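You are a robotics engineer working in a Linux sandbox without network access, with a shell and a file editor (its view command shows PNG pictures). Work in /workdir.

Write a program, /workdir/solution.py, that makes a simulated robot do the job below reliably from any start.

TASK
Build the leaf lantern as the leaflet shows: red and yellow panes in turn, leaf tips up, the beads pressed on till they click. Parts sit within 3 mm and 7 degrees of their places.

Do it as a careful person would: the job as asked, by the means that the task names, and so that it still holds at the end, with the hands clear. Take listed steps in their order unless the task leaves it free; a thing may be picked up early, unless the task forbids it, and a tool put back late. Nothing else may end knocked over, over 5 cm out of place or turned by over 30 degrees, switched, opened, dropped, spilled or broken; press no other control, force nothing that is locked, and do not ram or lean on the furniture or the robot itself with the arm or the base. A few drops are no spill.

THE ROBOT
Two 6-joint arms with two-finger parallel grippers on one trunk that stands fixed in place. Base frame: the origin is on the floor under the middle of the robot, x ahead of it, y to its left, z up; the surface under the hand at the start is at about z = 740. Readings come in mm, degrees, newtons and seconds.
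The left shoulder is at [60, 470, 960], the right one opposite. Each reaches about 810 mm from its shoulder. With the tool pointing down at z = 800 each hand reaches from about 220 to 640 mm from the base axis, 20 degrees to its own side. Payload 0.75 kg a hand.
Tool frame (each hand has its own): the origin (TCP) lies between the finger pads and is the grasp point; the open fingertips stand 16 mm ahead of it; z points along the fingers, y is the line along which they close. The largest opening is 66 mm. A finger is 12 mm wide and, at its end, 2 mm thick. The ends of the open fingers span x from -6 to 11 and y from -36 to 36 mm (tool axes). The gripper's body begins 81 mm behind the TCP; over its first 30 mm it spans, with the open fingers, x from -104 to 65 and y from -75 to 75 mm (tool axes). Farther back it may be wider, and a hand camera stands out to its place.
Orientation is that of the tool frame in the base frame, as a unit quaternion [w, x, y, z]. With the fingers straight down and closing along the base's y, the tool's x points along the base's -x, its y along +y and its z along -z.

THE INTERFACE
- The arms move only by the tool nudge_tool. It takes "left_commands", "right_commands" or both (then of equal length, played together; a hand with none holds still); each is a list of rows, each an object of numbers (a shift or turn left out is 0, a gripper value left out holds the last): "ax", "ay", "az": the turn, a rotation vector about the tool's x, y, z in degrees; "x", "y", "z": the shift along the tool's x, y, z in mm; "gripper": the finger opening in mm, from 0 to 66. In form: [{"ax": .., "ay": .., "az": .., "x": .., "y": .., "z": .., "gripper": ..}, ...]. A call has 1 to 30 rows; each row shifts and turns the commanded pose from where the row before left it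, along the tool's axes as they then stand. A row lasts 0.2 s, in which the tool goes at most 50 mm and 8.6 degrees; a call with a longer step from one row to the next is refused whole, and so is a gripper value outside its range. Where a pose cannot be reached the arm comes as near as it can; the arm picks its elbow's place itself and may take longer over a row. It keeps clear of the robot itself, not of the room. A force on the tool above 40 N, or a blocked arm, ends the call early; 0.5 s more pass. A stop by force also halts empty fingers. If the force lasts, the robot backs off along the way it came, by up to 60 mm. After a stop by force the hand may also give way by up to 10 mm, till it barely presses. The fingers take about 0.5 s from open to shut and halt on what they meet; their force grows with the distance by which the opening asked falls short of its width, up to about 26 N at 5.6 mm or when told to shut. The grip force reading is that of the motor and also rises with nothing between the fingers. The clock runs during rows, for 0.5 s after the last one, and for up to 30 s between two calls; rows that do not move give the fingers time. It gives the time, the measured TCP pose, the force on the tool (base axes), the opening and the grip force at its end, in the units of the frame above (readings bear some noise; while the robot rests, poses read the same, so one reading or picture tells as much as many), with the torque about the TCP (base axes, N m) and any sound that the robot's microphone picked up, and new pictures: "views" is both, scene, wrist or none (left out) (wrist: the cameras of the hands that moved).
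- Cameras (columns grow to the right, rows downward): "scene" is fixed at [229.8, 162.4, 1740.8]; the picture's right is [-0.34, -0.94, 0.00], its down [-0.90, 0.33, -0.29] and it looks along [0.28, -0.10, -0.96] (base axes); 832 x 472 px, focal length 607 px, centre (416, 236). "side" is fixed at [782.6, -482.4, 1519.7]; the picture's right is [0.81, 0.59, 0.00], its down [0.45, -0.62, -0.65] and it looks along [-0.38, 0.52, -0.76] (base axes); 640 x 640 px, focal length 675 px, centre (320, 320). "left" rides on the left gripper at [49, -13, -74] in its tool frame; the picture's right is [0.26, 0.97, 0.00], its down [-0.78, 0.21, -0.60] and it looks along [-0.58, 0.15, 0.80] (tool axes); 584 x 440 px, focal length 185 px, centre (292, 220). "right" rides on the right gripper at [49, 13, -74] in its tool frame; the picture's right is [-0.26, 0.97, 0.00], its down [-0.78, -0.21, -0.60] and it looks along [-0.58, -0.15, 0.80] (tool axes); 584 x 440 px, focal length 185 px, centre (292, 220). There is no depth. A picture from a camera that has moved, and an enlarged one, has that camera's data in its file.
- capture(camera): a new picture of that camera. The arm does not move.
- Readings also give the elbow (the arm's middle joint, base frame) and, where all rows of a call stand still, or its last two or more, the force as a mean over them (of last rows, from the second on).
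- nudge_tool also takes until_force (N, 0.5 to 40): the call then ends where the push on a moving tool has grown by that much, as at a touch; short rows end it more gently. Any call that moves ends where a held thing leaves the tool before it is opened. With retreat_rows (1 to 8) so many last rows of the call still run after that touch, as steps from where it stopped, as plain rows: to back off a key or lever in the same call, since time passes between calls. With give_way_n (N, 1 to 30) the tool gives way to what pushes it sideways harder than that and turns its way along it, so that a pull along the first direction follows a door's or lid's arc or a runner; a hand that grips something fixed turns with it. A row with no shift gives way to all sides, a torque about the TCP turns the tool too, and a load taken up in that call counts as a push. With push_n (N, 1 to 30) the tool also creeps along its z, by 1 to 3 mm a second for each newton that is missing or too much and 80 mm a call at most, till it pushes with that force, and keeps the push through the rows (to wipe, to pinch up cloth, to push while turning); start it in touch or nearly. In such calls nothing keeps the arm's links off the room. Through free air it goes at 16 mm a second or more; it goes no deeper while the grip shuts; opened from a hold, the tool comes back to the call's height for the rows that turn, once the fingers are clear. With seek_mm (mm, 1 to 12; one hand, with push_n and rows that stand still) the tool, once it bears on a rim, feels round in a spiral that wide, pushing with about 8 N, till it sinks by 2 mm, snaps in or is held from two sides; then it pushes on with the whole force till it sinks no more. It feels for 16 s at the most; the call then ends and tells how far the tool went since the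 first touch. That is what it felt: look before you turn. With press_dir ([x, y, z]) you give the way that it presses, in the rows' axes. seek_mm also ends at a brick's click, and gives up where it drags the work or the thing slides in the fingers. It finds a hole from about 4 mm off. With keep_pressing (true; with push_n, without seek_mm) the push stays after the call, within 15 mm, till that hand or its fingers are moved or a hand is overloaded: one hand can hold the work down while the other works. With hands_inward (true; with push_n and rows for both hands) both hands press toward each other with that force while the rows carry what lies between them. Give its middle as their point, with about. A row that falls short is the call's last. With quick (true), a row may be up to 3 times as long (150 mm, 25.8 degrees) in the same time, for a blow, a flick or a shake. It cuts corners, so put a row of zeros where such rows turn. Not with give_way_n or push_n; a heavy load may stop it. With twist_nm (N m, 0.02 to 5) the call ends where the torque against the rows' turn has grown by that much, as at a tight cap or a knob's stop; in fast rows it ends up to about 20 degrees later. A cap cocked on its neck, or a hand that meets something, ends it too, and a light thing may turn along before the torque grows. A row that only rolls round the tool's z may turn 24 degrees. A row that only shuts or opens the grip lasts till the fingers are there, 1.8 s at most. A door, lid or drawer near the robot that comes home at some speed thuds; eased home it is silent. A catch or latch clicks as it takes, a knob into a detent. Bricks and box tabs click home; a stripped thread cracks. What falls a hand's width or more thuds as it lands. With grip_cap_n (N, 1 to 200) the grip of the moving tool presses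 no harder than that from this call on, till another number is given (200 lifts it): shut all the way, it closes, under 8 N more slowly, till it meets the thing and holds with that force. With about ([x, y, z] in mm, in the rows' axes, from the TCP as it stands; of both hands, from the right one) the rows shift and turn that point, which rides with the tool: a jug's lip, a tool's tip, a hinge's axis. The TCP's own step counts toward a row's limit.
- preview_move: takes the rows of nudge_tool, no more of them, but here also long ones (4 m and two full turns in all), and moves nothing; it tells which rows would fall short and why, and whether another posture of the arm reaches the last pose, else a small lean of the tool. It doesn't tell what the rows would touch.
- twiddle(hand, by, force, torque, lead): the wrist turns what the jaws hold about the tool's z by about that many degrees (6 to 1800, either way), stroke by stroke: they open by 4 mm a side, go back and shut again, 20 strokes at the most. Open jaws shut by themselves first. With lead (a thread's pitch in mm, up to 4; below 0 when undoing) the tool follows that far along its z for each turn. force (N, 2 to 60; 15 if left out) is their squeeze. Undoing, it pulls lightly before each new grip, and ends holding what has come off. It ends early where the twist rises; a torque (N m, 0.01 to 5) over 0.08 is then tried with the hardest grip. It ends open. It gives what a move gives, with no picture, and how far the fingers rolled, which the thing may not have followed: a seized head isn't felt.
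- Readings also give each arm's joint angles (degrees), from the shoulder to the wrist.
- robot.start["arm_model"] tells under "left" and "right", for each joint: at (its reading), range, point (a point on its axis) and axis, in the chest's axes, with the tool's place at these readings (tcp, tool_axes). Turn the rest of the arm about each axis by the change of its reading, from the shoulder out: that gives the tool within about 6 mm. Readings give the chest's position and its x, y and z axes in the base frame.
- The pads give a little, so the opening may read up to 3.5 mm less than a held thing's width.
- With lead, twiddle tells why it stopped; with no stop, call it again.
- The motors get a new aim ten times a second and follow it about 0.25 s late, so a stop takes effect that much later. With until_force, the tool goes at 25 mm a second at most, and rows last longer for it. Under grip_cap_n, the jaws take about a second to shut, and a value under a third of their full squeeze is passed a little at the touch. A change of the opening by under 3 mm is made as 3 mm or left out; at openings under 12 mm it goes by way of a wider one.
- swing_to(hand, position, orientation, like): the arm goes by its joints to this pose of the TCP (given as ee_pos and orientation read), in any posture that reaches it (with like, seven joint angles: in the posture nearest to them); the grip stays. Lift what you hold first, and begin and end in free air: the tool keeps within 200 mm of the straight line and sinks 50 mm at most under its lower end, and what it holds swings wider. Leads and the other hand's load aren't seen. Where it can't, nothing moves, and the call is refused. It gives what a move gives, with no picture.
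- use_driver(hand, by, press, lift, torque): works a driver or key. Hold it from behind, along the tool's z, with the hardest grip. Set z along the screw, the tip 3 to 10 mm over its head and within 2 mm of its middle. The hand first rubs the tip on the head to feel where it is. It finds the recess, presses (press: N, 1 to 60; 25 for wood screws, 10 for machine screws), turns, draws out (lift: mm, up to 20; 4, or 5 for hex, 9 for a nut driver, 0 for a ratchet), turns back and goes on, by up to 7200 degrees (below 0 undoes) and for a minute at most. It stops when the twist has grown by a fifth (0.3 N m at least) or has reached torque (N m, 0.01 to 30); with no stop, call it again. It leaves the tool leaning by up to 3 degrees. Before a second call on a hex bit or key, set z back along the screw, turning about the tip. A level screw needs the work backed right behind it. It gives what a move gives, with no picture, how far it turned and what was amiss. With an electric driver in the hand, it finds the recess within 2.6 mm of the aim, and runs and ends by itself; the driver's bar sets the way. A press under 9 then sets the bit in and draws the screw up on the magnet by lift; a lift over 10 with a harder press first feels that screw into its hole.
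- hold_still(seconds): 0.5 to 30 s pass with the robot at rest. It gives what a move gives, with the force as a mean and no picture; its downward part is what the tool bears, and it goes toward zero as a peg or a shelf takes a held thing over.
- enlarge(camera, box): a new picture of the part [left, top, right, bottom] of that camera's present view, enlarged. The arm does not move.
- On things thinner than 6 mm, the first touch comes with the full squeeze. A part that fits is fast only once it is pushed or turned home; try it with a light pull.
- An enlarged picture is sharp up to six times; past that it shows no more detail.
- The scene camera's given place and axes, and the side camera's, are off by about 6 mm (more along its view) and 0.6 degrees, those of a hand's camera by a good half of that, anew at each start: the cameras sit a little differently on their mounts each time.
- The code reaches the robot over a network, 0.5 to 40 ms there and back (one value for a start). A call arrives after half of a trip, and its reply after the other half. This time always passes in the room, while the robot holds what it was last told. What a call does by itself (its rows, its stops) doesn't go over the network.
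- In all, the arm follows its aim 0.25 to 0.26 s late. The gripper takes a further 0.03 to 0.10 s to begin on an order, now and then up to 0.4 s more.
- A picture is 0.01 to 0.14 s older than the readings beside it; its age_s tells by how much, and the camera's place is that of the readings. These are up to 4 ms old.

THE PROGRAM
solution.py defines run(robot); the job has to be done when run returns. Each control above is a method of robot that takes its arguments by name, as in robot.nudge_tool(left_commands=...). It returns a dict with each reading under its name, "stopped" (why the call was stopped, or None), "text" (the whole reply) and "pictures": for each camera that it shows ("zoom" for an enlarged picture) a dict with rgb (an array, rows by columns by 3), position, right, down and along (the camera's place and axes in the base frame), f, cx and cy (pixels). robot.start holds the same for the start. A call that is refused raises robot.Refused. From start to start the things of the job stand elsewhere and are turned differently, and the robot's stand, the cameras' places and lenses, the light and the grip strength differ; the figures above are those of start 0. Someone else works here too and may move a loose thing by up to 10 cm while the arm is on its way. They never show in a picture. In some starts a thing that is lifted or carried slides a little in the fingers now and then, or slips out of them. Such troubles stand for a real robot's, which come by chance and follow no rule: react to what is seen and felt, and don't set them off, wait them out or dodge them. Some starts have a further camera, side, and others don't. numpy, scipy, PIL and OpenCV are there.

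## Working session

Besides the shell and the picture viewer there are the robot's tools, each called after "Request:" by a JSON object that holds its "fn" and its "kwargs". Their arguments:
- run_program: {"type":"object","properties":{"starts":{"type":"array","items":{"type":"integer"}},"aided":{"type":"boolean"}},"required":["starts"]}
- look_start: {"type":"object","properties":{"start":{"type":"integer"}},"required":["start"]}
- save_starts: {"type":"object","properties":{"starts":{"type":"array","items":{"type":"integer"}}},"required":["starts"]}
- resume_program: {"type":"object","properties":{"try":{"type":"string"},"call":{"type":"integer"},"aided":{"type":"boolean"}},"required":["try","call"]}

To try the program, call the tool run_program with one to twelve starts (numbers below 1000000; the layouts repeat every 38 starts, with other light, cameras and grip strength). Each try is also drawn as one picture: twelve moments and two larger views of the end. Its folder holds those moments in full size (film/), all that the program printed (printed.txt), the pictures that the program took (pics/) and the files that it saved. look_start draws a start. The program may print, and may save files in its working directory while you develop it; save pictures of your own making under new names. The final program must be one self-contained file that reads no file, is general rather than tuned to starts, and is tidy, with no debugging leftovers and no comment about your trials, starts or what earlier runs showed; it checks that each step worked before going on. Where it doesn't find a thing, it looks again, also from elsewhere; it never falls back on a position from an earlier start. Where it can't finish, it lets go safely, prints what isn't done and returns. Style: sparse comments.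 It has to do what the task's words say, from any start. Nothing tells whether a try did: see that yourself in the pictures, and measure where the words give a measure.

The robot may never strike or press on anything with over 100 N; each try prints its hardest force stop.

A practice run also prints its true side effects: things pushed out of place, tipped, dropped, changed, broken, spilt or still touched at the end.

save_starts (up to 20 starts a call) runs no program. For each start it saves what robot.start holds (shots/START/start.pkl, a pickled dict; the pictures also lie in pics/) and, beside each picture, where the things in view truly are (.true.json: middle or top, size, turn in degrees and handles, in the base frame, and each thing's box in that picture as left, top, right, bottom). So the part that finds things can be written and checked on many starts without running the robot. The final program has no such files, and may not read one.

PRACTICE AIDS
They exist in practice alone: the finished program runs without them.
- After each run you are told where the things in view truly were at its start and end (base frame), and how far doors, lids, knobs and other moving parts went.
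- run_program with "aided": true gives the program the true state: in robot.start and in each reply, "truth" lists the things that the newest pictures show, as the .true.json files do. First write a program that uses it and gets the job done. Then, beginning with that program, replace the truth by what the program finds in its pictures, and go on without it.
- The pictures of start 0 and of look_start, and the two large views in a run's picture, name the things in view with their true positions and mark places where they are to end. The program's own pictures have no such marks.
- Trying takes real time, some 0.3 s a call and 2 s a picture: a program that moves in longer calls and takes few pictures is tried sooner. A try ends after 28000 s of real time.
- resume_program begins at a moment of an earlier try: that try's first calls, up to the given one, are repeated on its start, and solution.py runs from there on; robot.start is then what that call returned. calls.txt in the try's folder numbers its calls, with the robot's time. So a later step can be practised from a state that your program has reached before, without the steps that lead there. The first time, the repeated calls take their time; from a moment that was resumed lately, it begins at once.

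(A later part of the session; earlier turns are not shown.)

```bash
cd /workdir; cat src/i_job.py
```

```text
# ---------------------------------------------------------------- the job

POST_FOOT = BASE_TOP - TENON
SLOTS = {
    LIGHT: [shift(z=BASE_TOP - RECESS)],
    POST: [S @ upright((0, 0, POST_FOOT), 180) for S in SPOKES],
    PANE: [turn(EZ, 30 + 60 * k) @ shift(PIN_RING * math.cos(30 * RAD), 0, BASE_TOP) for k in range(6)],
    ROOF: [shift(z=POST_FOOT + POST_TOP)],
    BEAD: [S @ shift(z=POST_FOOT + POST_TOP + ROOF_THICK) for S in SPOKES],
}
KIT = [(BASE, 1, None), (POST, 6, None), (ROOF, 1, None), (LIGHT, 1, None), (PANE, 3, "red"), (PANE, 3, "yellow"),
       (BEAD, 6, None)]
FIRST_LOOKS = [(330, 130, 175, -20, 0), (330, 130, 170, -95, 0), (350, 150, 170, 50, 0), (440, 50, 175, -25, 25),
               (290, 270, 170, 0, -20), (450, 240, 175, -10, 15)]
PRESSES = range(2, 33, 3)
ROUND_PIN, ROUND_GROOVES = block((-25, 25), (-25, 25), (-12, 30)), block((-10, 10), (-42, 42), (40, 108))
NEAR, FAR = (70, 100, 140, 190), (130, 160, 200, 250)


def corners(things):
    return np.concatenate([apply(t.T, t.kind.points) for t in things])


def apart(kind, A, B):
    """How far the corners of a thing lie apart in two poses."""
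    return np.linalg.norm(apply(A, kind.points) - apply(like(kind, B, A), kind.points), axis=1).max()


def like(kind, T, goal):
    """Of the poses that look like T, the nearest to the goal."""
    poses = T @ (turns(6) if kind is BASE else HANDLING[kind].turns)
    return max(poses, key=lambda pose: np.trace(pose[:3, :3].T @ goal[:3, :3]))


def face_on(normal):
    return lambda sight: 6 * (1 - abs(sight @ normal))


class Job:
    def __init__(self, robot):
        self.ears = Ears()
        self.arms = left, right = Arm(robot, "left", self.ears), Arm(robot, "right", self.ears)
        left.other, right.other = right, left
        self.bench = self.base = self.lost = self.slot = None
        self.failures, self.costs, self.colours = collections.Counter(), {}, None

    # ------------------------------------------------------------ moving

    def obstacles(self, arm):
        return Obstacles(self.bench.fixed + self.bench.solids(arm.thing) + arm.other.solids())

    def moved(self, arm, done):
        """After a move: is all well with the arm and what it holds?"""
        if arm.thing:
            arm.thing.T = arm.pose @ arm.hold
            if arm.width < arm.held_width - min(4, arm.held_width / 2):
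                thing, arm.thing = arm.thing, None
                raise Lost(thing, "slipped out of the fingers")
        if not done:
            raise Trouble("the %s arm was stopped" % arm.side)

    def line(self, arm, T, **options):
        self.moved(arm, arm.line(T, **options))

    def settle(self, arm, T, tip=(0, 0, 0), tol=(0.6, 1.5, 0.8)):
        off = arm.settle(T, tip, tol)
        self.moved(arm, True)
        return off

    def travel(self, arm, T, opening=None, parking=False):
        if not (parking or arm.other.parked or arm.other.thing):
            self.park(arm.other)
        obstacles, width = self.obstacles(arm), arm.width if opening is None else opening
        A, B = way_out(arm, arm.pose, obstacles, arm.width, width), way_out(arm, T, obstacles, width, arm.width)
        path = way_between(arm, A, B, obstacles, (arm.width, width))
        arm.parked = False
        if np.abs(gap(arm.pose, A)).max() > 1:
            self.line(arm, A)
        self.moved(arm, arm.follow(path, grip=opening, pause=1))
        if B is not T:
            self.line(arm, T, pause=1)

    def park(self, arm):
        sign = 1 if arm.side == "left" else -1
        T = pointing((280, sign * 440, 270), -sign * 20)
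        if self.bench:
            self.travel(arm, T, None if arm.thing else 66, parking=True)
        else:
            arm.follow(arm.curved(arm.q, arm.reachable(T)))
        arm.parked = True

    def go_see(self, pts, distances, dislike, busy=()):
        """Bring a free hand to where its camera shows these points, and tell which; None if none gets there."""
        free = [arm for arm in self.arms if not arm.thing]
        busy = list(busy) + [s for arm in self.arms if arm.thing for s in arm.solids()]
        found = vantage(free, Obstacles(self.bench.fixed + self.bench.solids() + busy), pts, distances, dislike)
        if found:
            self.travel(*found, 66)
            return found[0]

    # ------------------------------------------------------------ finding things

    def look(self, arm, *closer):
        """A picture, and enlarged ones of these sets of points."""
        view = arm.capture()
        return [view] + [zoom for pts in closer if (zoom := arm.enlarge(view, pts))]

    def survey(self):
        """Calibrate both arms on the mat's grid, and find the kit."""
        views = []
        for arm in self.arms:
            arm.rest()
        for arm, sign in zip(self.arms, (1, -1)):
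            self.park(arm.other)
            if arm.other.locks:
                arm.cal.x[12:18] = arm.other.cal.x[12:18]
            for x, y, z, yaw, tilt in FIRST_LOOKS:
                arm.follow(arm.curved(arm.q, arm.reachable(pointing((x, sign * y, z), sign * yaw, tilt))), pause=1)
                views.append(arm.capture())
            arm.parked = False
            if arm.locks < 3:
                raise Trouble("the mat's grid was not found")
        views = [v for v in views if v.locked]
        for attempt in range(4):
            self.bench = Bench(views, self.arms[0].trunk())
            self.bench.fixed.append((Solid(block((0, 900), (-900, 900), (0, 135))), np.eye(4)))
            views += self.sweep(self.bench.spread((0.04, 0.25, 0.5, 0.75, 0.92) if attempt else (0.04, 0.85)), views)
            self.bench = Bench(views, self.arms[0].trunk())
            missing = [kind.name for kind in self.find_missing(views) if kind is not BEAD]
            if not missing:
                self.bench.add_holders()
                return
        raise Trouble("not all of the kit was found: " + ", ".join(missing))

    def sweep(self, points, before):
        """A picture of each of these places, from a new side."""
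        views = []
        for point in points:
            seen = [unit(w.T[:3, 3] - point) for w in before + views if w.shows(w.project(point))]
            if arm := self.go_see(point + ring(9), FAR, unlike(seen, 65)):
                views += self.look(arm)
        return views

    def find_missing(self, views):
        """Look in the views for what the kit lacks, and tell which kinds it still lacks."""
        bench, lacking = self.bench, []
        if self.base and not bench.all(BASE) and self.feel_lantern(views) > 0.38:
            bench.things.append(self.base)
        for kind, count, colour in KIT:
            wanted = count - len(bench.all(kind, colour))
            if wanted and len(bench.find(views, kind, wanted, colour)) < wanted:
                lacking.append(kind)
        for base in bench.all(BASE):
            if self.base not in (None, base):
                self.put_lantern(like(BASE, base.T, self.base.T))
                bench.things[bench.things.index(base)] = self.base
            self.base = self.base or base
        return lacking

    def search(self, kind, near=None):
        """Look for missing things of a kind: first round where one was, then all over the bench."""
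        for arm in self.arms:
            if arm.thing and not arm.parked:
                self.park(arm)
        rounds = [self.bench.spread(shares) for shares in ((0.04, 0.25), (0.5, 0.75, 0.92), (0, 0.2, 0.4), (0.6, 0.8, 1))]
        if near is not None:
            rounds.insert(0, (*near[:2], 20) + ring(35, 0, 3))
        views = []
        for points in rounds:
            views += self.sweep(points, views)
            lacking = self.find_missing(views)
            P('  search', kind.name, [k.name for k in lacking]); TR(self.arms[0].robot)  # dev
            if kind not in lacking:
                break
        SHOW('search', views, self.bench.all(kind)[-1:] or [self.base], [])  # dev

    def examine(self, bead):
        """See from close by how a bead lies."""
        views, sights, share = [], [], 0
        for n in range(4):
            arm = self.go_see(bead.middle + ring(6), NEAR, unlike(sights, 48))
            if not arm:
                break
            views.append(self.look(arm, bead.middle + block((-17, 17), (-17, 17), (-14, 14)))[-1])
            sights.append(unit(views[-1].T[:3, 3] - bead.middle))
            if n:
                share, clarity = self.bench.pose_bead(bead, views)
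                P('  examine', bead.middle, round(lean(bead.T)), round(share, 2), round(clarity, 2))  # dev
                SHOW('examine', views, [bead], self.bench.solids(bead))  # dev
                if share < 0.3 or clarity > 0.15:
                    break
        if share < 0.3:
            raise Lost(bead, "is not where it was")
        bead.sure = True

    def locate(self, arm, thing):
        """Look again at a thing that is about to be taken."""
        views, before = self.look(arm, corners([thing])), thing.T
        tilt, yaw = {PANE: (1.5, 1), POST: (0.7, 0.1)}.get(thing.kind, (0.7, 4))
        if arm.other.thing is thing:
            found = self.bench.refit(thing, views, (2, 2, 2), (2, 2, 2), arm.other.solids())
        else:
            found = self.bench.refit(thing, views, (1.2, 1.2, 0.2), (tilt, tilt, yaw))
            if found.share < (0.4 if thing.kind in (PANE, BEAD) else 0.6):
                wide = self.bench.refit(thing, views, (7, 7, 0.2), (tilt, tilt, 3 * yaw))
                found = wide if wide.share > found.share + 0.1 else found
        P('  locate', thing.kind.name, gap(before, found.T) / DEG, round(found.share, 2), found.count, views[0].locked)  # dev
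        SHOW('locate', views, [Thing(thing.kind, found.T)], self.bench.solids(thing))  # dev
        if found.count > 20 and found.share < 0.28:
            raise Trouble("the offered part was not seen") if arm.other.thing is thing else Lost(thing, "is not where it was")
        thing.T = found.T
        if apart(thing.kind, before, found.T) > 9:
            raise Trouble("the %s has moved" % thing.kind.name)

    def feel_hold(self, arm, views):
        """Measure how the thing lies in the fingers."""
        thing, tool = arm.thing, arm.pose
        thing.T, pad = tool @ arm.hold, tool @ shift(2, 0, 8)
        blockers = self.bench.solids(thing)
        fall = np.r_[EZ - tool[2, 1] * tool[:3, 1], 0, 0, 0]
        found = fit([thing], views, blockers, pad, doubt((1.2, 0.5, 1.2), (0.7, 2, 1), tool))
        wide = fit([thing], views, blockers, pad, doubt((2.5, 0.5, 2.5), (1, 10, 2), tool) + 20 * np.outer(fall, fall))
        if wide.share > max(found.share + 0.06, 0.4) and wide.count > found.count / 2:
            found = wide
        P('  hold', thing.kind.name, gap(inv(tool) @ pad, inv(tool) @ found.T) / DEG, round(found.share, 2), round(wide.share, 2), found.count, len(views))  # dev
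        thing.T = found.T @ inv(pad) @ thing.T
        SHOW('hold', views, [thing], blockers)  # dev
        arm.hold = inv(tool) @ thing.T

    def lantern(self):
        return [t for t in self.bench.things if t is not self.base and t.slot is not None] + [self.base]

    def put_lantern(self, T):
        move = T @ inv(self.base.T)
        for part in self.lantern():
            part.T = T if part is self.base else move @ part.T

    def feel_lantern(self, views):
        """Measure where the base and the parts on it are, and tell how much of their outline shows there."""
        parts, before = self.lantern(), self.base.T
        blockers = self.bench.solids(*parts)
        found = fit(parts, views, blockers, before, doubt((0.6, 0.6, 0.15), (0.03, 0.03, 0.5)))
        if found.share < 0.5:
            wide = fit(parts, views, blockers, before, doubt((6, 6, 0.15), (0.03, 0.03, 5)))
            found = wide if wide.share > found.share + 0.1 else found
        P('  lantern', gap(before, found.T) / DEG, round(found.share, 2), found.count, views and views[0].locked)  # dev
        if found.count > 40 and found.share >= 0.2:
            self.put_lantern(upright((*found.T[:2, 3], before[2, 3]), heading(found.T)))
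        elif found.count > 40 and self.base in self.bench.things:
            SHOW('nolantern', views, parts, blockers)  # dev
            raise Lost(self.base, "is not where it was")
        if views: SHOW('lantern', views, parts, blockers)  # dev
        return found.share

    def watch(self, arm, pts, but=None):
        """A close picture of these points at the lantern, its camera's place set right by the lantern itself."""
        view = self.look(arm, pts)[-1]
        view.mask(arm.other.solids())
        parts = [part for part in self.lantern() if part is not but]
        found = fit(parts, [view], self.bench.solids(*parts), self.base.T, doubt((2.5, 2.5, 1.5), (0.05, 0.05, 0.5)))
        P('  watch', gap(self.base.T, found.T) / DEG, round(found.share, 2), found.count)  # dev
        view.T = self.base.T @ inv(found.T) @ view.T
        return [view] if found.share > 0.3 else []

    # ------------------------------------------------------------ handling

    def take(self, thing, arm, grasp, pose):
        thing.T = like(thing.kind, thing.T, pose)
        giver = arm.other if arm.other.thing is thing else None
        self.travel(arm, thing.T @ grasp.pose @ shift(z=-STAND_OFF), grasp.opening)
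        self.locate(arm, thing)
        self.line(arm, thing.T @ grasp.pose @ shift(z=-20), step=12)
        self.settle(arm, thing.T @ grasp.pose @ shift(z=-20), tol=(1.2, 2, 1.5))
        self.locate(arm, thing)
        self.line(arm, thing.T @ grasp.pose, step=8)
        off = self.settle(arm, thing.T @ grasp.pose, tol=(0.8, 1, 1))
        seen = gap(inv(grasp.pose), inv(arm.pose) @ thing.T)
        width = arm.grip(0)
        P('  grip', arm.side, width, round(off, 2), seen / DEG)  # dev
        if not grasp.width - min(4, grasp.width * 0.7) < width < grasp.width + 2:
            self.let_go(arm, grasp)
            thing.sure = thing.kind is not BEAD
            raise Trouble("the fingers missed the " + thing.kind.name)
        arm.thing, arm.grasp, arm.held_width = thing, grasp, width
        arm.hold = turn(EY, seen[4] / RAD) @ inv(grasp.pose)
        at = apply(inv(thing.T), apply(arm.pose, (2, 0, 8)))
        arm.hold = shift(*((2, 0, 8) - apply(arm.hold, at)) * (1, 0, 1)) @ arm.hold
        if giver:
            self.let_go(giver, giver.grasp)
            self.park(giver)
        else:
            self.draw(arm, raised(arm.pose, HANDLING[thing.kind].lift + thing.sunk))
        self.feel_hold(arm, self.look(arm, corners([thing])))

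    def draw(self, arm, T):
        """Rise to T by short stages, so that a thing which binds in its seat takes nothing along."""
        start, stalls = arm.pose, 0
        while (left := T[2, 3] - arm.pose[2, 3]) > 3:
            self.line(arm, raised(T, min(7 + 3 * stalls - left, 3 + 2 * stalls)), step=8, free=False)
            stalls += T[2, 3] - arm.pose[2, 3] > left - 1
            P('  draw', gap(T, arm.pose) / DEG, stalls)  # dev
< truncated lines 304-369 >
...try + 3, aside), arm.hold[:3, 3], (0.45, 1.2, 0.7))
            P('  hover', error(), round(off, 2))  # dev
            unstrained = self.base.T
            if kind is BEAD:
                self.moved(arm, arm.descend(tool(handling.entry - probe, aside), arm.hold[:3, 3]))
            else:
                self.line(arm, tool(handling.entry - probe, aside), step=4, free=False, pause=1)
            P('  probe', error(), arm.force)  # dev
            measure()
            P('  seen', error())  # dev
            miss = apply(thing.T, foot) - apply(self.base.T @ place, foot)
            entered = miss[:, 2].max() < handling.entry - enough and np.linalg.norm(miss[:, :2].mean(0)) < 3.5
            if entered or self.ears.clicked:
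                seat = seating(arm, arm.held(3), kind, self.base.T @ place, Obstacles(self.bench.fixed + self.bench.solids(thing)))
                break
            self.line(arm, tool(handling.entry + 7), step=6, free=False)
            aside = ring(0.5 + attempt * 0.12, 0, 1, 137 * attempt)[0, :2] * (attempt > 0)
        else:
            seat = None
        if not seat:
            thing.sunk = probe
            self.draw(arm, tool(handling.clear))
            raise Trouble("the %s does not go in" % kind.name)
        if kind is BEAD and not seat[1]:
            self.put_lantern(unstrained)
            self.moved(arm, arm.descend(tool(0), arm.hold[:3, 3]))
            self.press(arm, apply(arm.hold, kind.middle), apply(self.base.T @ place, kind.middle))
        else:
            self.line(arm, tool(seat[1] - 1), step=10, free=False)
        P('  home', error(), arm.force, seat[1])  # dev
        thing.T, thing.slot = self.base.T @ place, self.slot
        self.let_go(arm, grasp)
        thing.fast = kind is not BEAD or self.ears.clicked
        if not (kind is BEAD and thing.fast):
            self.check(thing, self.watch(watcher or arm, np.r_[corners([thing]), corners([thing]) + (0, 0, 15)], thing), seat[1])

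    def press(self, arm, tip, point):
        """Bear on a bead harder and harder till it clicks or slips, keeping the tool's point tip over a point."""
        q, aside = arm.q, np.zeros(3)
        for force, sway in [(force, 0) for force in PRESSES] + [(PRESSES[-2], sway) for sway in ring(1.5, 0, 4)]:
            off = apply(arm.pose, tip) - point
            if self.ears.clicked or off[2] < -3.5 or np.hypot(*off[:2]) > 4.5 or arm.force[2] > 35:
                break
            aside += 0.8 * (sway - off) * (1, 1, 0)
            if not arm.press(q, point, force, aside):
                break
            P('  press', force, aside[:2], apply(arm.pose, tip) - point, 'dq', (arm.q - q) / RAD, 'lead', (arm.command - arm.q) / RAD, arm.force, self.ears.clicked, self.ears.beads_on)  # dev

    def click(self, bead):
        """Press home a bead that sits on its pin."""
        obstacles = Obstacles(self.bench.fixed + self.bench.solids(bead))
        ways = [(found[0] + grasp.cost + arm.parked / 2 + 2 * self.failures["click", arm, grasp.name], arm, grasp, found[1])
                for arm in self.arms for grasp in PRESSING if (found := taking(arm, grasp, BEAD, bead.T, obstacles, 15))]
        if not ways or self.failures["click"] > 6:
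            raise Defeat("a bead could not be pressed home")
        _, arm, grasp, pose = min(ways, key=lambda way: way[0])
        self.failures.update(["click", ("click", arm, grasp.name)])
        place, tip = inv(self.base.T) @ pose @ grasp.pose, apply(inv(grasp.pose), (0, 0, BEAD_HIGH))
        over = raised(place, 0 if grasp.opening else 5)
        P('click', arm.side, grasp.name)  # dev
        self.travel(arm, self.base.T @ over @ shift(z=-STAND_OFF), grasp.opening)
        for back in (20, 0):
            self.feel_lantern(self.look(arm, corners([bead]) - (0, 0, 8)))
            self.line(arm, self.base.T @ over @ shift(z=-back), step=8)
            self.settle(arm, self.base.T @ over @ shift(z=-back), tip, (0.7 + back / 30, 1.2, 1.5))
        self.ears.clicked = False
        P('  over', apply(arm.pose, tip) - apply(self.base.T @ place, tip))  # dev
        if grasp.opening:
            arm.grip(0)
        else:
            self.moved(arm, arm.descend(self.base.T @ place, tip))
        self.press(arm, tip, apply(self.base.T @ place, tip))
        P('  regrip', arm.width); SHOW('pressed', self.look(arm, corners([bead])), [bead], []); TR(arm.robot)  # dev
        if not grasp.opening:
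            self.line(arm, self.base.T @ raised(place, 8), step=6, free=False)
        self.let_go(arm, grasp)
        bead.fast |= self.ears.clicked
        if not self.ears.clicked:
            self.check(bead, [], 0)

    def rise(self, bead):
        """How far a bead stands over its place."""
        arm = self.go_see(bead.middle + ring(9), FAR, unlike([], 20))
        views = self.watch(arm, apply(bead.T, ROUND_PIN), bead) if arm else []
        found = self.bench.refit(bead, views, (0.4, 0.4, 1.5), (0, 0, 0))
        P('  rise', bead.slot, gap(bead.T, found.T)[:3], round(found.share, 2), found.count); TR(self.arms[0].robot)  # dev
        return found.T[2, 3] - bead.T[2, 3]

    def check(self, part, views, drop):
        """See that a part which was let go sits in its place."""
        kind, sights = part.kind, []
        for more in (True, True, False):
            there = self.bench.refit(part, views, (0.7, 0.7, 0.5), (0.7, 0.7, 1))
            found = self.bench.refit(part, views, (2.5, 2.5, 2.5 + drop / 2), (3, 3, 3))
            astray = found.share > there.share + 0.08 and apart(kind, part.T, found.T) > 3
            P('  check', gap(part.T, found.T) / DEG, round(there.share, 2), round(found.share, 2), there.count); TR(self.arms[0].robot)  # dev
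            if views: SHOW('check', views, [Thing(kind, found.T)], self.bench.solids(part))  # dev
            if there.count > 15 and there.share > 0.4 and not astray:
                return
            pts = apply(part.T, kind.middle + 0.5 * (kind.points - kind.middle))
            if more and (arm := self.go_see(pts, FAR, unlike(sights, 35))):
                views = views + self.watch(arm, corners([part]), part)
                sights.append(unit(arm.pose[:3, 3] - part.middle))
        if there.count > 15 and max(there.share, found.share) < 0.25:
            part.slot = None
            raise Lost(part, "is not in its place")
        if astray:
            part.sunk = max(0, part.T[2, 3] + HANDLING[kind].entry - found.T[2, 3])
            part.T, part.slot = found.T, None
            raise Trouble("the %s is not home" % kind.name)

    # ------------------------------------------------------------ the steps of the leaflet

    def open_slots(self, kind):
        return sorted(set(range(len(SLOTS[kind]))) - {part.slot for part in self.bench.all(kind) if part.fast})

    def next_slot(self, kind):
        """The open slot that would suffer most from being left to the last, unless its best pane is still hemmed in."""
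        def cost(k, others):
            obstacles = Obstacles(self.bench.fixed + self.bench.solids() + [
                s for j in others if j != k for s in Thing(kind, self.base.T @ SLOTS[kind][j]).solids])
            best = 99
            for grasp in sorted(HANDLING[kind].grasps, key=lambda g: g.cost):
                for arm in self.arms if grasp.cost < best else ():
                    best = min(best, (fitting(arm, grasp, kind, self.base.T @ SLOTS[kind][k], obstacles) or [99])[0])
            return best

        @functools.cache
        def regret(k):
            loose = self.loose(kind, k)
            found = loose and self.plan(loose, kind, k)
            return found[2] - self.match(loose, [j for j in slots if j % 2 == k % 2]) if found else 99

        slots = self.open_slots(kind)
        if len(slots) == 1:
            return slots[0]
        order = sorted(slots, key=lambda k: 0.99 * cost(k, ()) - cost(k, slots))
        for k in order:
            if kind is not PANE or regret(k) < 4:
                return k
        return min(order, key=regret)

    def loose(self, kind, slot):
        things = [t for t in self.bench.all(kind, self.colours[slot] if kind is PANE else None) if t.slot is None]
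        return [t for t in things if t.sunk] or things

    def match(self, panes, slots):
        """The least cost of bringing these panes to these slots."""
        return min((sum(self.costs.get(pair, 10) for pair in zip(order, slots)) for order in itertools.permutations(panes)))

    def lay_out(self):
        """Reckon what each pane would cost in each slot, and choose which slots are to be the red ones."""
        panes, bench = self.bench.all(PANE), copy.copy(self.bench)
        for pane, k in itertools.product(panes, range(6)):
            bench.things = [t for t in self.bench.things if t is pane or t not in panes]
            found = best_route(bench, self.arms, {pane: 0}, self.base.T @ SLOTS[PANE][k], collections.Counter())
            self.costs[pane, k] = found[2] if found else 80
        reds, yellows = self.bench.all(PANE, "red"), self.bench.all(PANE, "yellow")
        first = min((0, 1), key=lambda k: self.match(reds, range(k, 6, 2)) + self.match(yellows, range(1 - k, 6, 2)))
        self.colours = ["red" if k % 2 == first else "yellow" for k in range(6)]

    def plan(self, loose, kind, slot):
        others = [k for k in self.open_slots(PANE) if k != slot and k % 2 == slot % 2]
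        things = {thing: self.match([t for t in loose if t is not thing], others) if kind is PANE else 0 for thing in loose}
        return best_route(self.bench, self.arms, things, self.base.T @ SLOTS[kind][slot], self.failures)

    def advance(self, kind):
        """Plan from the present state, and take the plan's first step."""
        if self.lost:
            thing, self.lost = self.lost, None
            self.search(thing.kind, thing.middle)
        for part in self.bench.all(kind):
            if part.slot == self.slot and self.bench.all(BASE):
                return self.click(part)
        loose = self.loose(kind, self.slot)
        if not loose or not self.bench.all(BASE):
            self.failures["search"] += 1
            if self.failures["search"] > 2:
                raise Defeat("a %s was not found" % (BASE if loose else kind).name)
            return self.search(BASE if loose else kind)
        found = self.plan(loose, kind, self.slot)
        if not found:
            for arm in self.arms:
                if arm.thing:
                    return self.put_down(arm)
            raise Defeat("the hands have no way to fit a " + kind.name)
        thing, steps, cost = found
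        P(kind.name, self.slot, 'from', thing.T[:3, 3], round(cost, 1), [(s.verb, s.arm.side[0], s.grasp.name, s.grasp.slack) for s in steps])  # dev
        if not thing.sure:
            return self.examine(thing)
        for step in steps[:2 if steps[0].verb == "offer" else 1]:
            try:
                getattr(self, step.verb)(thing, *step[1:])
            except Lost:
                raise
            except Trouble:
                self.failures[step.verb, step.arm, step.grasp.name] += 1
                raise

    def attempt(self, step, *arguments):
        """Take a step, and tell what went wrong in it."""
        try:
            step(*arguments)
        except Trouble as trouble:
            P('  TROUBLE', trouble); TR(self.arms[0].robot)  # dev
            if isinstance(trouble, Lost) and trouble.thing in self.bench.things:
                self.lost = trouble.thing
                self.bench.things.remove(self.lost)
            checkpoint(self.arms[0].robot, self, 'trouble')  # dev
            return str(trouble)

    def fill(self, kind):
        """Fit all parts of a kind, going on from whatever happens."""
        while self.open_slots(kind):
            self.failures.clear()
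            self.slot, last = self.next_slot(kind), "too many steps"
            for _ in range(30):
                last = self.attempt(self.advance, kind) or last
                if self.slot not in self.open_slots(kind):
                    break
            else:
                raise Defeat(last)
            checkpoint(self.arms[0].robot, self, '%s %d' % (kind.name, self.slot))  # dev

    def build(self):
        self.fill(LIGHT)
        self.fill(POST)
        self.lay_out()
        self.fill(PANE)
        self.fill(ROOF)
        self.ears.beads_on = 0
        if len(self.bench.all(BEAD)) < 6:
            self.search(BEAD)
        self.fill(BEAD)
        for _ in range(3):
            for bead in sorted(self.bench.all(BEAD), key=self.rise, reverse=True) if self.ears.beads_on < 6 else ():
                if self.ears.beads_on < 6 and bead in self.lantern():
                    self.failures.clear()
                    self.attempt(self.click, bead)
                    self.fill(BEAD)
        if self.ears.beads_on < 6:
            raise Defeat("a bead came loose and could not be pressed home")

    def put_down(self, arm):
        """Set what the arm holds back in its place or on a free part of the mat, upright if that can be done."""
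        thing, grasp = arm.thing, arm.held(2)
        obstacles, spots = Obstacles(self.bench.fixed + self.bench.solids(thing)), list(rests(self.bench, self.arms, thing))
        for T in [thing.origin] + spots * (thing.kind not in (POST, PANE)):
            if found := taking(arm, grasp, thing.kind, T, obstacles, 15):
                return self.rest(thing, arm, grasp, found[1])
        pts, ways = np.r_[arm.hand.cloud(grasp.opening).pts, apply(arm.hold, thing.kind.points)], []
        for spot, yaw, tilt in itertools.product({(*T[:2, 3], 0) for T in spots}, ALL_ROUND, range(-60, 61, 15)):
            tool = pointing(spot, yaw, tilt)
            tool = raised(tool, 2 - apply(tool, pts)[:, 2].min())
            if arm.reachable(tool) is not None and room(arm, raised(tool, 5), obstacles, grasp.opening) > 4:
                ways.append((apply(tool @ arm.hold, thing.kind.middle)[2], tool))
        if not ways:
            raise Defeat("there is no free place for the " + thing.kind.name)
        tool = min(ways, key=lambda way: way[0])[1]
        self.travel(arm, raised(tool, 15))
        self.line(arm, tool, step=4, free=False)
        self.let_go(arm, grasp)
        raise Lost(thing, "was laid aside")

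    def finish(self):
        """Empty both hands and take them clear of the work."""
        for arm in sorted(self.arms, key=lambda arm: not arm.thing) * 2:
            try:
                if arm.thing:
                    self.put_down(arm)
                if not arm.parked:
                    self.park(arm)
            except (Trouble, Defeat) as trouble:
                print("While clearing the hands, %s." % trouble)

    def undone(self):
        counts = {kind: len(self.open_slots(kind) if self.bench else SLOTS[kind]) for kind in SLOTS}
        return ", ".join("%d x %s" % (count, kind.name) for kind, count in counts.items() if count)
```

```bash
cd /workdir; sed -n 296,372p src/i_job.py; cat src/z_main.py
```

```text
    def draw(self, arm, T):
        """Rise to T by short stages, so that a thing which binds in its seat takes nothing along."""
        start, stalls = arm.pose, 0
        while (left := T[2, 3] - arm.pose[2, 3]) > 3:
            self.line(arm, raised(T, min(7 + 3 * stalls - left, 3 + 2 * stalls)), step=8, free=False)
            stalls += T[2, 3] - arm.pose[2, 3] > left - 1
            P('  draw', gap(T, arm.pose) / DEG, stalls)  # dev
            if stalls > 3:
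                self.line(arm, start, step=8, free=False)
                self.let_go(arm, arm.grasp)
                raise Trouble("a part binds in its seat")
        arm.thing.sunk = 0.0

    def let_go(self, arm, grasp):
        arm.thing = None
        arm.send([arm.q + arm.bands.lead(arm.q, 0)], pause=3, grip=grasp.opening)
        arm.line(arm.pose @ shift(z=-STAND_OFF), step=12, pause=1)

    def offer(self, thing, arm, grasp, tool):
        self.travel(arm, tool)
        self.feel_hold(arm, self.look(arm, corners([thing])))

    def rest(self, thing, arm, grasp, pose):
        self.travel(arm, raised(pose, 15) @ inv(arm.hold))
        self.feel_hold(arm, self.look(arm, corners([thing])))
        self.settle(arm, raised(pose, 6) @ inv(arm.hold), tol=(3, 2, 1.5))
        self.line(arm, raised(pose, -0.7) @ inv(arm.hold), step=4, free=False)
        thing.T = shift(*thing.middle[:2] - apply(pose, thing.kind.middle)[:2]) @ pose
        thing.sure = thing.kind is not BEAD
        self.let_go(arm, grasp)

    def post_watcher(self, arm, pose):
        """Bring the free hand to watch a fitting that the holding hand's camera can't judge."""
        tools = [raised(pose, h) @ inv(arm.hold) @ shift(z=-back) for h in (0, 45, 90) for back in (0, STAND_OFF)]
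        busy = [s for T in tools if (q := arm.reachable(T, 3, 2)) is not None for s in arm.solids(q)]
        if arm.thing.kind is ROOF:
            return self.go_see(apply(pose, ring(75, -25)), (190, 230, 280), unlike([], 25), busy)
        if arm.thing.kind is PANE and arm.grasp.width < PANE_WIDE / 2:
            return self.go_see(apply(pose, block((0,), (-15, 15), (112, 130, 150))), FAR, face_on(pose[:3, 0]), busy)
        if arm.thing.kind is BEAD and lean(tools[0]) < 158:
            return self.go_see(apply(pose, np.r_[ring(7, 13), ring(3, 6)]), FAR, face_on(tools[0][:3, 1]), busy)

    def fit(self, thing, arm, grasp, pose):
        kind, handling = thing.kind, HANDLING[thing.kind]
        place, foot = inv(self.base.T) @ pose, kind.points[kind.points[:, 2] < 1]

        def tool(height, aside=(0, 0)):
            return shift(*aside, height) @ self.base.T @ place @ inv(arm.hold)

        def measure():
            low = apply(thing.T, kind.points[kind.points[:, 2] < 25])
            views = self.look(arm, np.r_[low, low - (0, 0, 15)])
            if kind is not ROOF:
                self.feel_lantern(views)
            elif watcher:
                self.feel_lantern(self.look(watcher, corners(self.lantern())))
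            if kind is not ROOF and watcher:
                views += self.watch(watcher, np.r_[corners([thing]), apply(pose, ROUND_PIN if kind is BEAD else ROUND_GROOVES)])
            self.feel_hold(arm, views)
            TR(arm.robot)  # dev

        error = lambda: gap(self.base.T @ place, arm.pose @ arm.hold) / DEG  # dev
        self.travel(arm, tool(handling.clear + 5))
        watcher = self.post_watcher(arm, pose)
        measure()
        self.settle(arm, tool(handling.clear), arm.hold[:3, 3], (1, 2, 1))
        probe, aside = min(handling.entry, 8), np.zeros(2)
        enough = 5 if kind is BEAD else probe / 2 - 0.5
        self.ears.clicked = False
        for attempt in range(8):
            self.line(arm, tool(handling.entry + 4, aside), step=6)
            measure()
            off = self.settle(arm, tool(handling.entry + 3, aside), arm.hold[:3, 3], (0.45, 1.2, 0.7))
            P('  hover', error(), round(off, 2))  # dev
            unstrained = self.base.T
            if kind is BEAD:


def run(robot):
    robot = Counted(robot)  # dev
    job = Job(robot)
    try:
        job.survey()
        checkpoint(robot, job, 'survey')  # dev
        job.build()
    except (Trouble, Defeat, robot.Refused) as problem:
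        print("Stopped: %s." % problem)
        P("Stopped: %s." % problem)  # dev
    job.finish()
    TR(robot, 'end'); checkpoint(robot, job, 'end')  # dev
    print("Not fitted: %s." % job.undone() if job.undone() else "The lantern is built.")
```

```bash
cd /workdir; cat src/f_bench.py
```

```text
# ---------------------------------------------------------------- the bench

# A way for a thing to rest. Its cues are colours (None for a pane's own) at heights, each with a radius;
# good is the share of its outline that has to show.
Posture = collections.namedtuple("Posture", "pose cues yaws good", defaults=[0.42])
ON_SIDE, OVER = turn(EY, -90), turn(EY, 180)
ALL_ROUND, SIXTH = range(0, 360, 30), range(0, 60, 15)
POSTURES = {
    BASE: [Posture(np.eye(4), [("wood", BASE_TOP, 35)], SIXTH)],
    POST: [Posture(shift(z=1), [("brown", z, 3) for z in (30, 55, 80, 100)], (0, 30))],
    ROOF: [Posture(np.eye(4), [("brown", 17, 6), ("brown", 29, 6), ("wood", ROOF_THICK, 25)], SIXTH)],
    LIGHT: [Posture(np.eye(4), [("white", 17, 9)], [0])],
    PANE: [Posture(np.eye(4), [(None, z, 3) for z in (40, 50, 75)], range(0, 180, 30))],
    BEAD: [Posture(np.eye(4), [("orange", 6, 4)], [0], 0.33)],
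}


# For a thing that lies anyhow: points that have a colour, and points near them that haven't.
Patch = collections.namedtuple("Patch", "colour inside outside")
PATCHES = {
    POST: [Patch("brown", np.r_[block((0,), (0,), (2, 6, 96, 100)), lathe([(4, z) for z in range(16, 100, 26)], 3)],
                 np.r_[lathe([(14, z) for z in range(5, 100, 30)], 4), block((0,), (0,), (-12, -8, -4, 106, 110, 114))])],
    PANE: [Patch(None, np.r_[block((0,), (-16, 0, 16), (13, 75)), block((0,), (-11, 11), (33.5, 43)), block((0,), (0,), (40, 55))],
                 np.r_[block((0,), (-24, 24), (13, 44, 75)), block((0,), (-10, 10), (3, 24, 57, 63, 85))])],
    ROOF: [Patch("brown", lathe([(6, 14), (6, 27)], 4), np.r_[ring(19, 24), block((0,), (0,), (-4, 39))]),
           Patch("wood", np.r_[ring(62, 3, 12), ring(18, 3, 4)], ring(85, 3, 12))],
    LIGHT: [Patch("white", lathe([(14, 4), (14, 13)]), np.r_[ring(26, 8), ring(12, -8), ring(12, 26)])],
    BEAD: [Patch("orange", lathe([(3, 5), (3, 11)], 3), np.r_[ring(13, 8), block((0,), (0,), (-5, 21))])],
}


SPINS = {ROOF: SIXTH, POST: (0, 30)}


def patch_centre(kind):
    levels = PATCHES[kind][0].inside[:, 2]
    return shift(z=(levels.min() + levels.max()) / 2)


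def contrast(kind, hazes, poses):
    """How well a thing's patches of colour match, for each of these poses of their centre."""
    def placed(pts):
        return (pts - patch_centre(kind)[:3, 3]) @ poses[:, :3, :3].transpose(0, 2, 1) + poses[:, None, :3, 3]

    return np.mean([haze(placed(patch.inside)).mean(1) - haze(placed(patch.outside)).mean(1)
                    for haze, patch in zip(hazes, PATCHES[kind])], 0)


def nearest_views(views, point, most=6):
    views = [v for v in views if v.shows(v.project(point))]
    return sorted(views, key=lambda v: np.linalg.norm(v.T[:3, 3] - point) / v.f)[:most]


def groove_heading(views, post):
    """A standing post's heading, from the three notches in its top."""
    pts, total = post.T[:3, 3] + ring(6, POST_TOP, 72), np.zeros(72)
    for view in nearest_views(views, pts.mean(0), 8):
        px, eye = view.project(pts), view.T[:3, 3]
        shown = view.shows(px) & ~hidden(eye, pts, post.solids[2:], 0.7)
        if shown.mean() > 0.6:
            tone = tones(view.colours(px[None])[0])
            odd = np.minimum(np.linalg.norm(tone - np.median(tone[shown], 0), axis=1), 0.6)
            total += shown * (odd - odd[shown].mean()) * (view.f / np.linalg.norm(eye - pts[0])) ** 2
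    return np.angle(total @ np.exp(15j * RAD * np.arange(72))) / 3 / RAD - 60


def groove_roll(views, post, blockers=()):
    """How far a post is turned about its axis from its pose, by the dark grooves in its sides; and how clear they are."""
    pts, total = apply(post.T, [ring(8.2, z, 72) for z in range(18, 100, 5)]), np.zeros(72)
    for view in views:
        eye, px = view.T[:3, 3], view.project(pts)
        shown = view.shows(px) & ~hidden(eye, pts.reshape(-1, 3), blockers, 1).reshape(-1, 72)
        shown &= (unit(eye - pts) * (ring(1, 0, 72) @ post.T[:3, :3].T)).sum(-1) > 0.4
        light = tones(view.colours(px))[..., 2]
        dark = np.clip(np.minimum(np.roll(light, 5, 1), np.roll(light, -5, 1)) - light - 0.1, 0, 1)
        total += (dark * shown).mean(0)
    wave = total @ np.exp(15j * RAD * np.arange(72))
    return wrap(np.angle(wave) / 3 / RAD - 60, 120), abs(wave)


def leaf_tip(views, pane):
    """Above 0 if a pane's leaf points along its z, going by the lobes beside the stem."""
    vote = 0
    for view in views:
        sight = unit(apply(inv(pane.T), view.T[:3, 3]) - PANE.middle)
        lobes = block((1.5 * np.sign(sight[0]),), (-10.5, 10.5), (32, 33, 34))
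        px = view.project(apply(pane.T, [lobes, lobes * (1, 1, -1) + (0, 0, PANE_HIGH)]))
        redness = tones(view.colours(px))[..., :2].sum(-1)
        vote += abs(sight[0]) * np.mean((redness[0] - redness[1]) * view.shows(px).all(0))
    return vote


def hollowness(views, bead, height, outward):
    """How much darker the middle of a bead's end is than its rim, by each view that faces it, and how squarely."""
    for view in views:
        pts = apply(bead.T, np.r_[ring(1.2, height, 12), ring(4.3, height, 12)])
        facing = outward * bead.T[:3, 2] @ unit(view.T[:3, 3] - pts.mean(0))
        if facing > 0.25 and view.shows(view.project(pts)).all():
            light = tones(view.colours(view.project(pts)[None])[0])[:, 2]
            yield np.median(light[12:]) - np.median(light[:12]), facing


class Bench:
    """What is known of the mat and the things on it."""

    def __init__(self, views, trunk):
        xs, ys = np.arange(150, 800, 3.0), np.arange(-700, 800, 3.0)
        labels, count = ndimage.label(ndimage.binary_opening(mosaic(views, "green", 0, xs, ys)[0] > 0.5))
        if not count:
            raise Trouble("the mat was not found")
        i, j = np.nonzero(labels == np.argmax(np.bincount(labels[labels > 0])))
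        self.low, self.high = np.array([xs[i.min()], ys[j.min()]]), np.array([xs[i.max()], ys[j.max()]])
        (x0, y0), (x1, y1) = self.low - 2, self.high + 2
        leaflet = np.r_[block((x1 + 10, x1 + 300), (y0, y1), (TABLE,)), block((x1 + 165, x1 + 300), (y0, y1), (270,))]
        self.fixed = trunk + [(Solid(pts), np.eye(4)) for pts in (
            block((x0, x1), (y0, y1), (-60, 0)), block((-400, 900), (-900, 900), (-200, TABLE)), leaflet,
            block((x0, x1 + 100), (y1 + 45, y1 + 700), (TABLE, 40)))]
        self.things = []

    def grounds(self, xy, unsure=0.0):
        """The levels on which a thing may stand there."""
        inside = min((xy[:2] - self.low).min(), (self.high - xy[:2]).min()) + 1
        return [z for z, possible in ((0.0, inside >= -unsure), (TABLE, inside < unsure)) if possible]

    def spread(self, shares):
        """Two points across the mat at each of these shares of its length."""
        return [np.r_[self.low + (self.high - self.low) * (u, v), 30] for v in shares for u in (0.25, 0.75)]

    def all(self, kind, colour=None):
        return [t for t in self.things if t.kind is kind and colour in (None, t.colour)]

    def solids(self, *but):
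        return [s for t in self.things if t not in but for s in t.solids]

    def refit(self, thing, views, shifts, turns, blockers=()):
        middle = shift(*thing.middle)
        found = fit([thing], views, self.solids(thing) + list(blockers), middle, doubt(shifts, turns))
        return found._replace(T=found.T @ inv(middle) @ thing.T)

    def pose_bead(self, bead, views):
        """Fit a bead that may stand either way up or lie; its hole tells its foot. Also how clear that is."""
        centred = shift(z=-BEAD_HIGH / 2)
        bead.T = self.refit(bead, views, (4, 4, 4), (0, 0, 0)).T
        middle = shift(*bead.middle)
        fits = []
        for R in [np.eye(4), OVER] + [turn(EZ, yaw) @ ON_SIDE for yaw in ALL_ROUND]:
            bead.T = middle @ R @ centred
            fits.append(self.refit(bead, views, (1, 1, 1), (9, 9, 9)))
        bead.T = max(fits, key=lambda f: f.share).T
        votes = [outward * facing * (0.35 - min(darker, 0.7)) for height, outward in ((0, -1), (BEAD_HIGH, 1))
                 for darker, facing in hollowness(views, bead, height, outward)]
        if sum(votes) < 0:
            bead.T = bead.T @ inv(centred) @ OVER @ centred
        found = self.refit(bead, views, (1, 1, 1), (6, 6, 6))
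        bead.T = found.T
        axis = found.T[:3, 2]
        steady = EZ * np.sign(axis[2]) if abs(axis[2]) > 0.98 else unit(axis * (1, 1, 0)) if abs(axis[2]) < 0.15 else axis
        middle = bead.middle
        level = min(self.grounds(middle, 8), key=lambda z: abs(z + BEAD_HIGH / 2 - middle[2]))
        if abs(level + BEAD_HIGH / 2 - middle[2]) < 2.5:
            middle[2] = level + BEAD_HIGH / 2
        bead.T = shift(*middle) @ frame(rot(np.cross(axis, steady)) @ found.T[:3, :3]) @ centred
        return found.share, abs(sum(votes))

    def find(self, views, kind, wanted, colour=None):
        """Things of a kind, not known yet, that the views show."""
        xs, ys = (np.arange(a - 80, b + 80, 2.0) for a, b in zip(self.low, self.high))
        region = np.outer((xs > self.low[0] - 50) & (xs < self.high[0] + 15), (ys > self.low[1] - 60) & (ys < self.high[1] + 45))
        found = []
        for posture in POSTURES[kind]:
            score = np.prod([ndimage.gaussian_filter(mosaic(views, name or colour, z, xs, ys, self.solids())[0], radius / 2)
                             for name, z, radius in posture.cues], 0) ** (1 / len(posture.cues))
            size = posture.cues[0][2]
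            score = (score - ndimage.gaussian_filter(score, size * 2)) * region
            for x, y, value in peaks(score, xs, ys, 10 + size, 0.12, 2 * wanted + 5):
                if len(found) == wanted:
                    break
                tries = [Thing(kind, upright((x, y, z), yaw) @ posture.pose, colour)
                         for yaw in posture.yaws for z in self.grounds(np.array([x, y]), 12)]
                near = nearest_views(views, tries[0].middle)
                spread, tilt = 2 + size / 3, 1.5 * (kind is PANE)
                best = max((self.refit(t, near, (spread, spread, 0), (tilt, tilt, 10 * (len(posture.yaws) > 1))) for t in tries),
                           key=lambda f: f.share)
                thing = Thing(kind, best.T, colour)
                if kind is POST and lean(thing.T) < 10:
                    thing.T = upright(thing.T[:3, 3], groove_heading(views, thing))
                    thing.T = self.refit(thing, near, (0.5, 0.5, 0), (0, 0, 7)).T
                P('   cand',kind.name,x,y,round(value,2),best.T[:3,3],round(heading(thing.T)),round(best.share,2),best.count)  # dev
                if best.share > posture.good and not any(np.linalg.norm(t.middle - thing.middle) < 13 for t in self.things):
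                    found.append(thing)
                    self.things.append(thing)
        return found

    def hazes(self, views, thing):
        alike = [s for t in self.all(thing.kind, thing.colour) if t is not thing for s in t.solids]
        return [Haze(views, patch.colour or thing.colour, self.solids(thing), alike) for patch in PATCHES[thing.kind]]

    def pose_fallen(self, thing, views):
        """Fit a thing near its pose, either way up. Tells how much of its outline shows, and how its colours match."""
        kind, hazes, centre = thing.kind, self.hazes(views, thing), patch_centre(thing.kind)

        def refined(T, shifts, turns):
            thing.T = T
            found = self.refit(thing, views, (shifts,) * 3, (turns,) * 3)
            return found.share, contrast(kind, hazes, (found.T @ centre)[None])[0], found.T

        def over(T):
            return T @ centre @ OVER @ inv(centre)

        ends = []
        for T in [thing.T] if kind is PANE else [T for T in (thing.T, over(thing.T)) if lean(T) < 150]:
            thing.T = max((refined(T @ turn(EZ, spin), 3, 4) for spin in SPINS.get(kind, [0])), key=lambda f: f[0])[2]
            if kind is POST:
                thing.T = thing.T @ turn(EZ, groove_roll(views, thing)[0])
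            elif kind is PANE and leaf_tip(views, thing) < 0:
                thing.T = over(thing.T)
            ends.append(refined(thing.T, 1.5, 2))
        share, matched, thing.T = max(ends, key=lambda f: f[0] + f[1] / 2)
        P('   ends', np.round([e[:2] for e in ends], 2).ravel())  # dev
        return share, matched

    def find_fallen(self, views, kind, colour):
        """A thing of a kind, not known yet, that lies anyhow and anywhere; None if the views show none."""
        thing, zs = Thing(kind, np.eye(4), colour), np.arange(TABLE + 1, 150, 5.0)
        xs, ys = (np.arange(a - 70, b + 70, 5.0) for a, b in zip(self.low, self.high))
        volume = ndimage.gaussian_filter(self.hazes(views, thing)[0](np.stack(np.meshgrid(xs, ys, zs, indexing="ij"), -1)), 1.2)
        volume -= ndimage.gaussian_filter(volume, 4)
        for x, y, value in peaks(volume.max(2), xs, ys, 25, 0.05, 10):
            point = np.array([x, y, zs[volume[xs == x][0, ys == y].argmax()]])
            near = nearest_views(views, point)
            thing.T = seek(functools.partial(contrast, kind, self.hazes(near, thing)), point) @ inv(patch_centre(kind))
            share, matched = self.pose_fallen(thing, near)
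            P('   fallen', point, round(value, 2), thing.middle, round(lean(thing.T)), round(share, 2), round(matched, 2))  # dev
            if share > 0.3 and matched > 0.3 and share + matched > 0.85:
                thing.origin, thing.sure = thing.T, False
                self.things.append(thing)
                return thing

    def add_holders(self):
        """The racks and stands under the posts and panes. The racks' sockets lie alike, and square to their row."""
        posts = self.all(POST)
        common = np.angle(sum(np.exp(3j * RAD * heading(post.T)) for post in posts)) / 3 / RAD
        for post in posts:
            to = min((p.middle - post.middle for p in posts if p is not post), key=np.linalg.norm, default=EY)
            row, own = math.degrees(math.atan2(to[1], to[0])), heading(post.T)
            own = common if abs(wrap(own - common, 120)) < 40 else own
            post.T = post.origin = upright(post.T[:3, 3], own - wrap(own - row, 30))
            self.things.append(Thing(RACK, upright(post.T[:3, 3], row)))
        self.things += [Thing(STAND, pane.T) for pane in self.all(PANE)]
```

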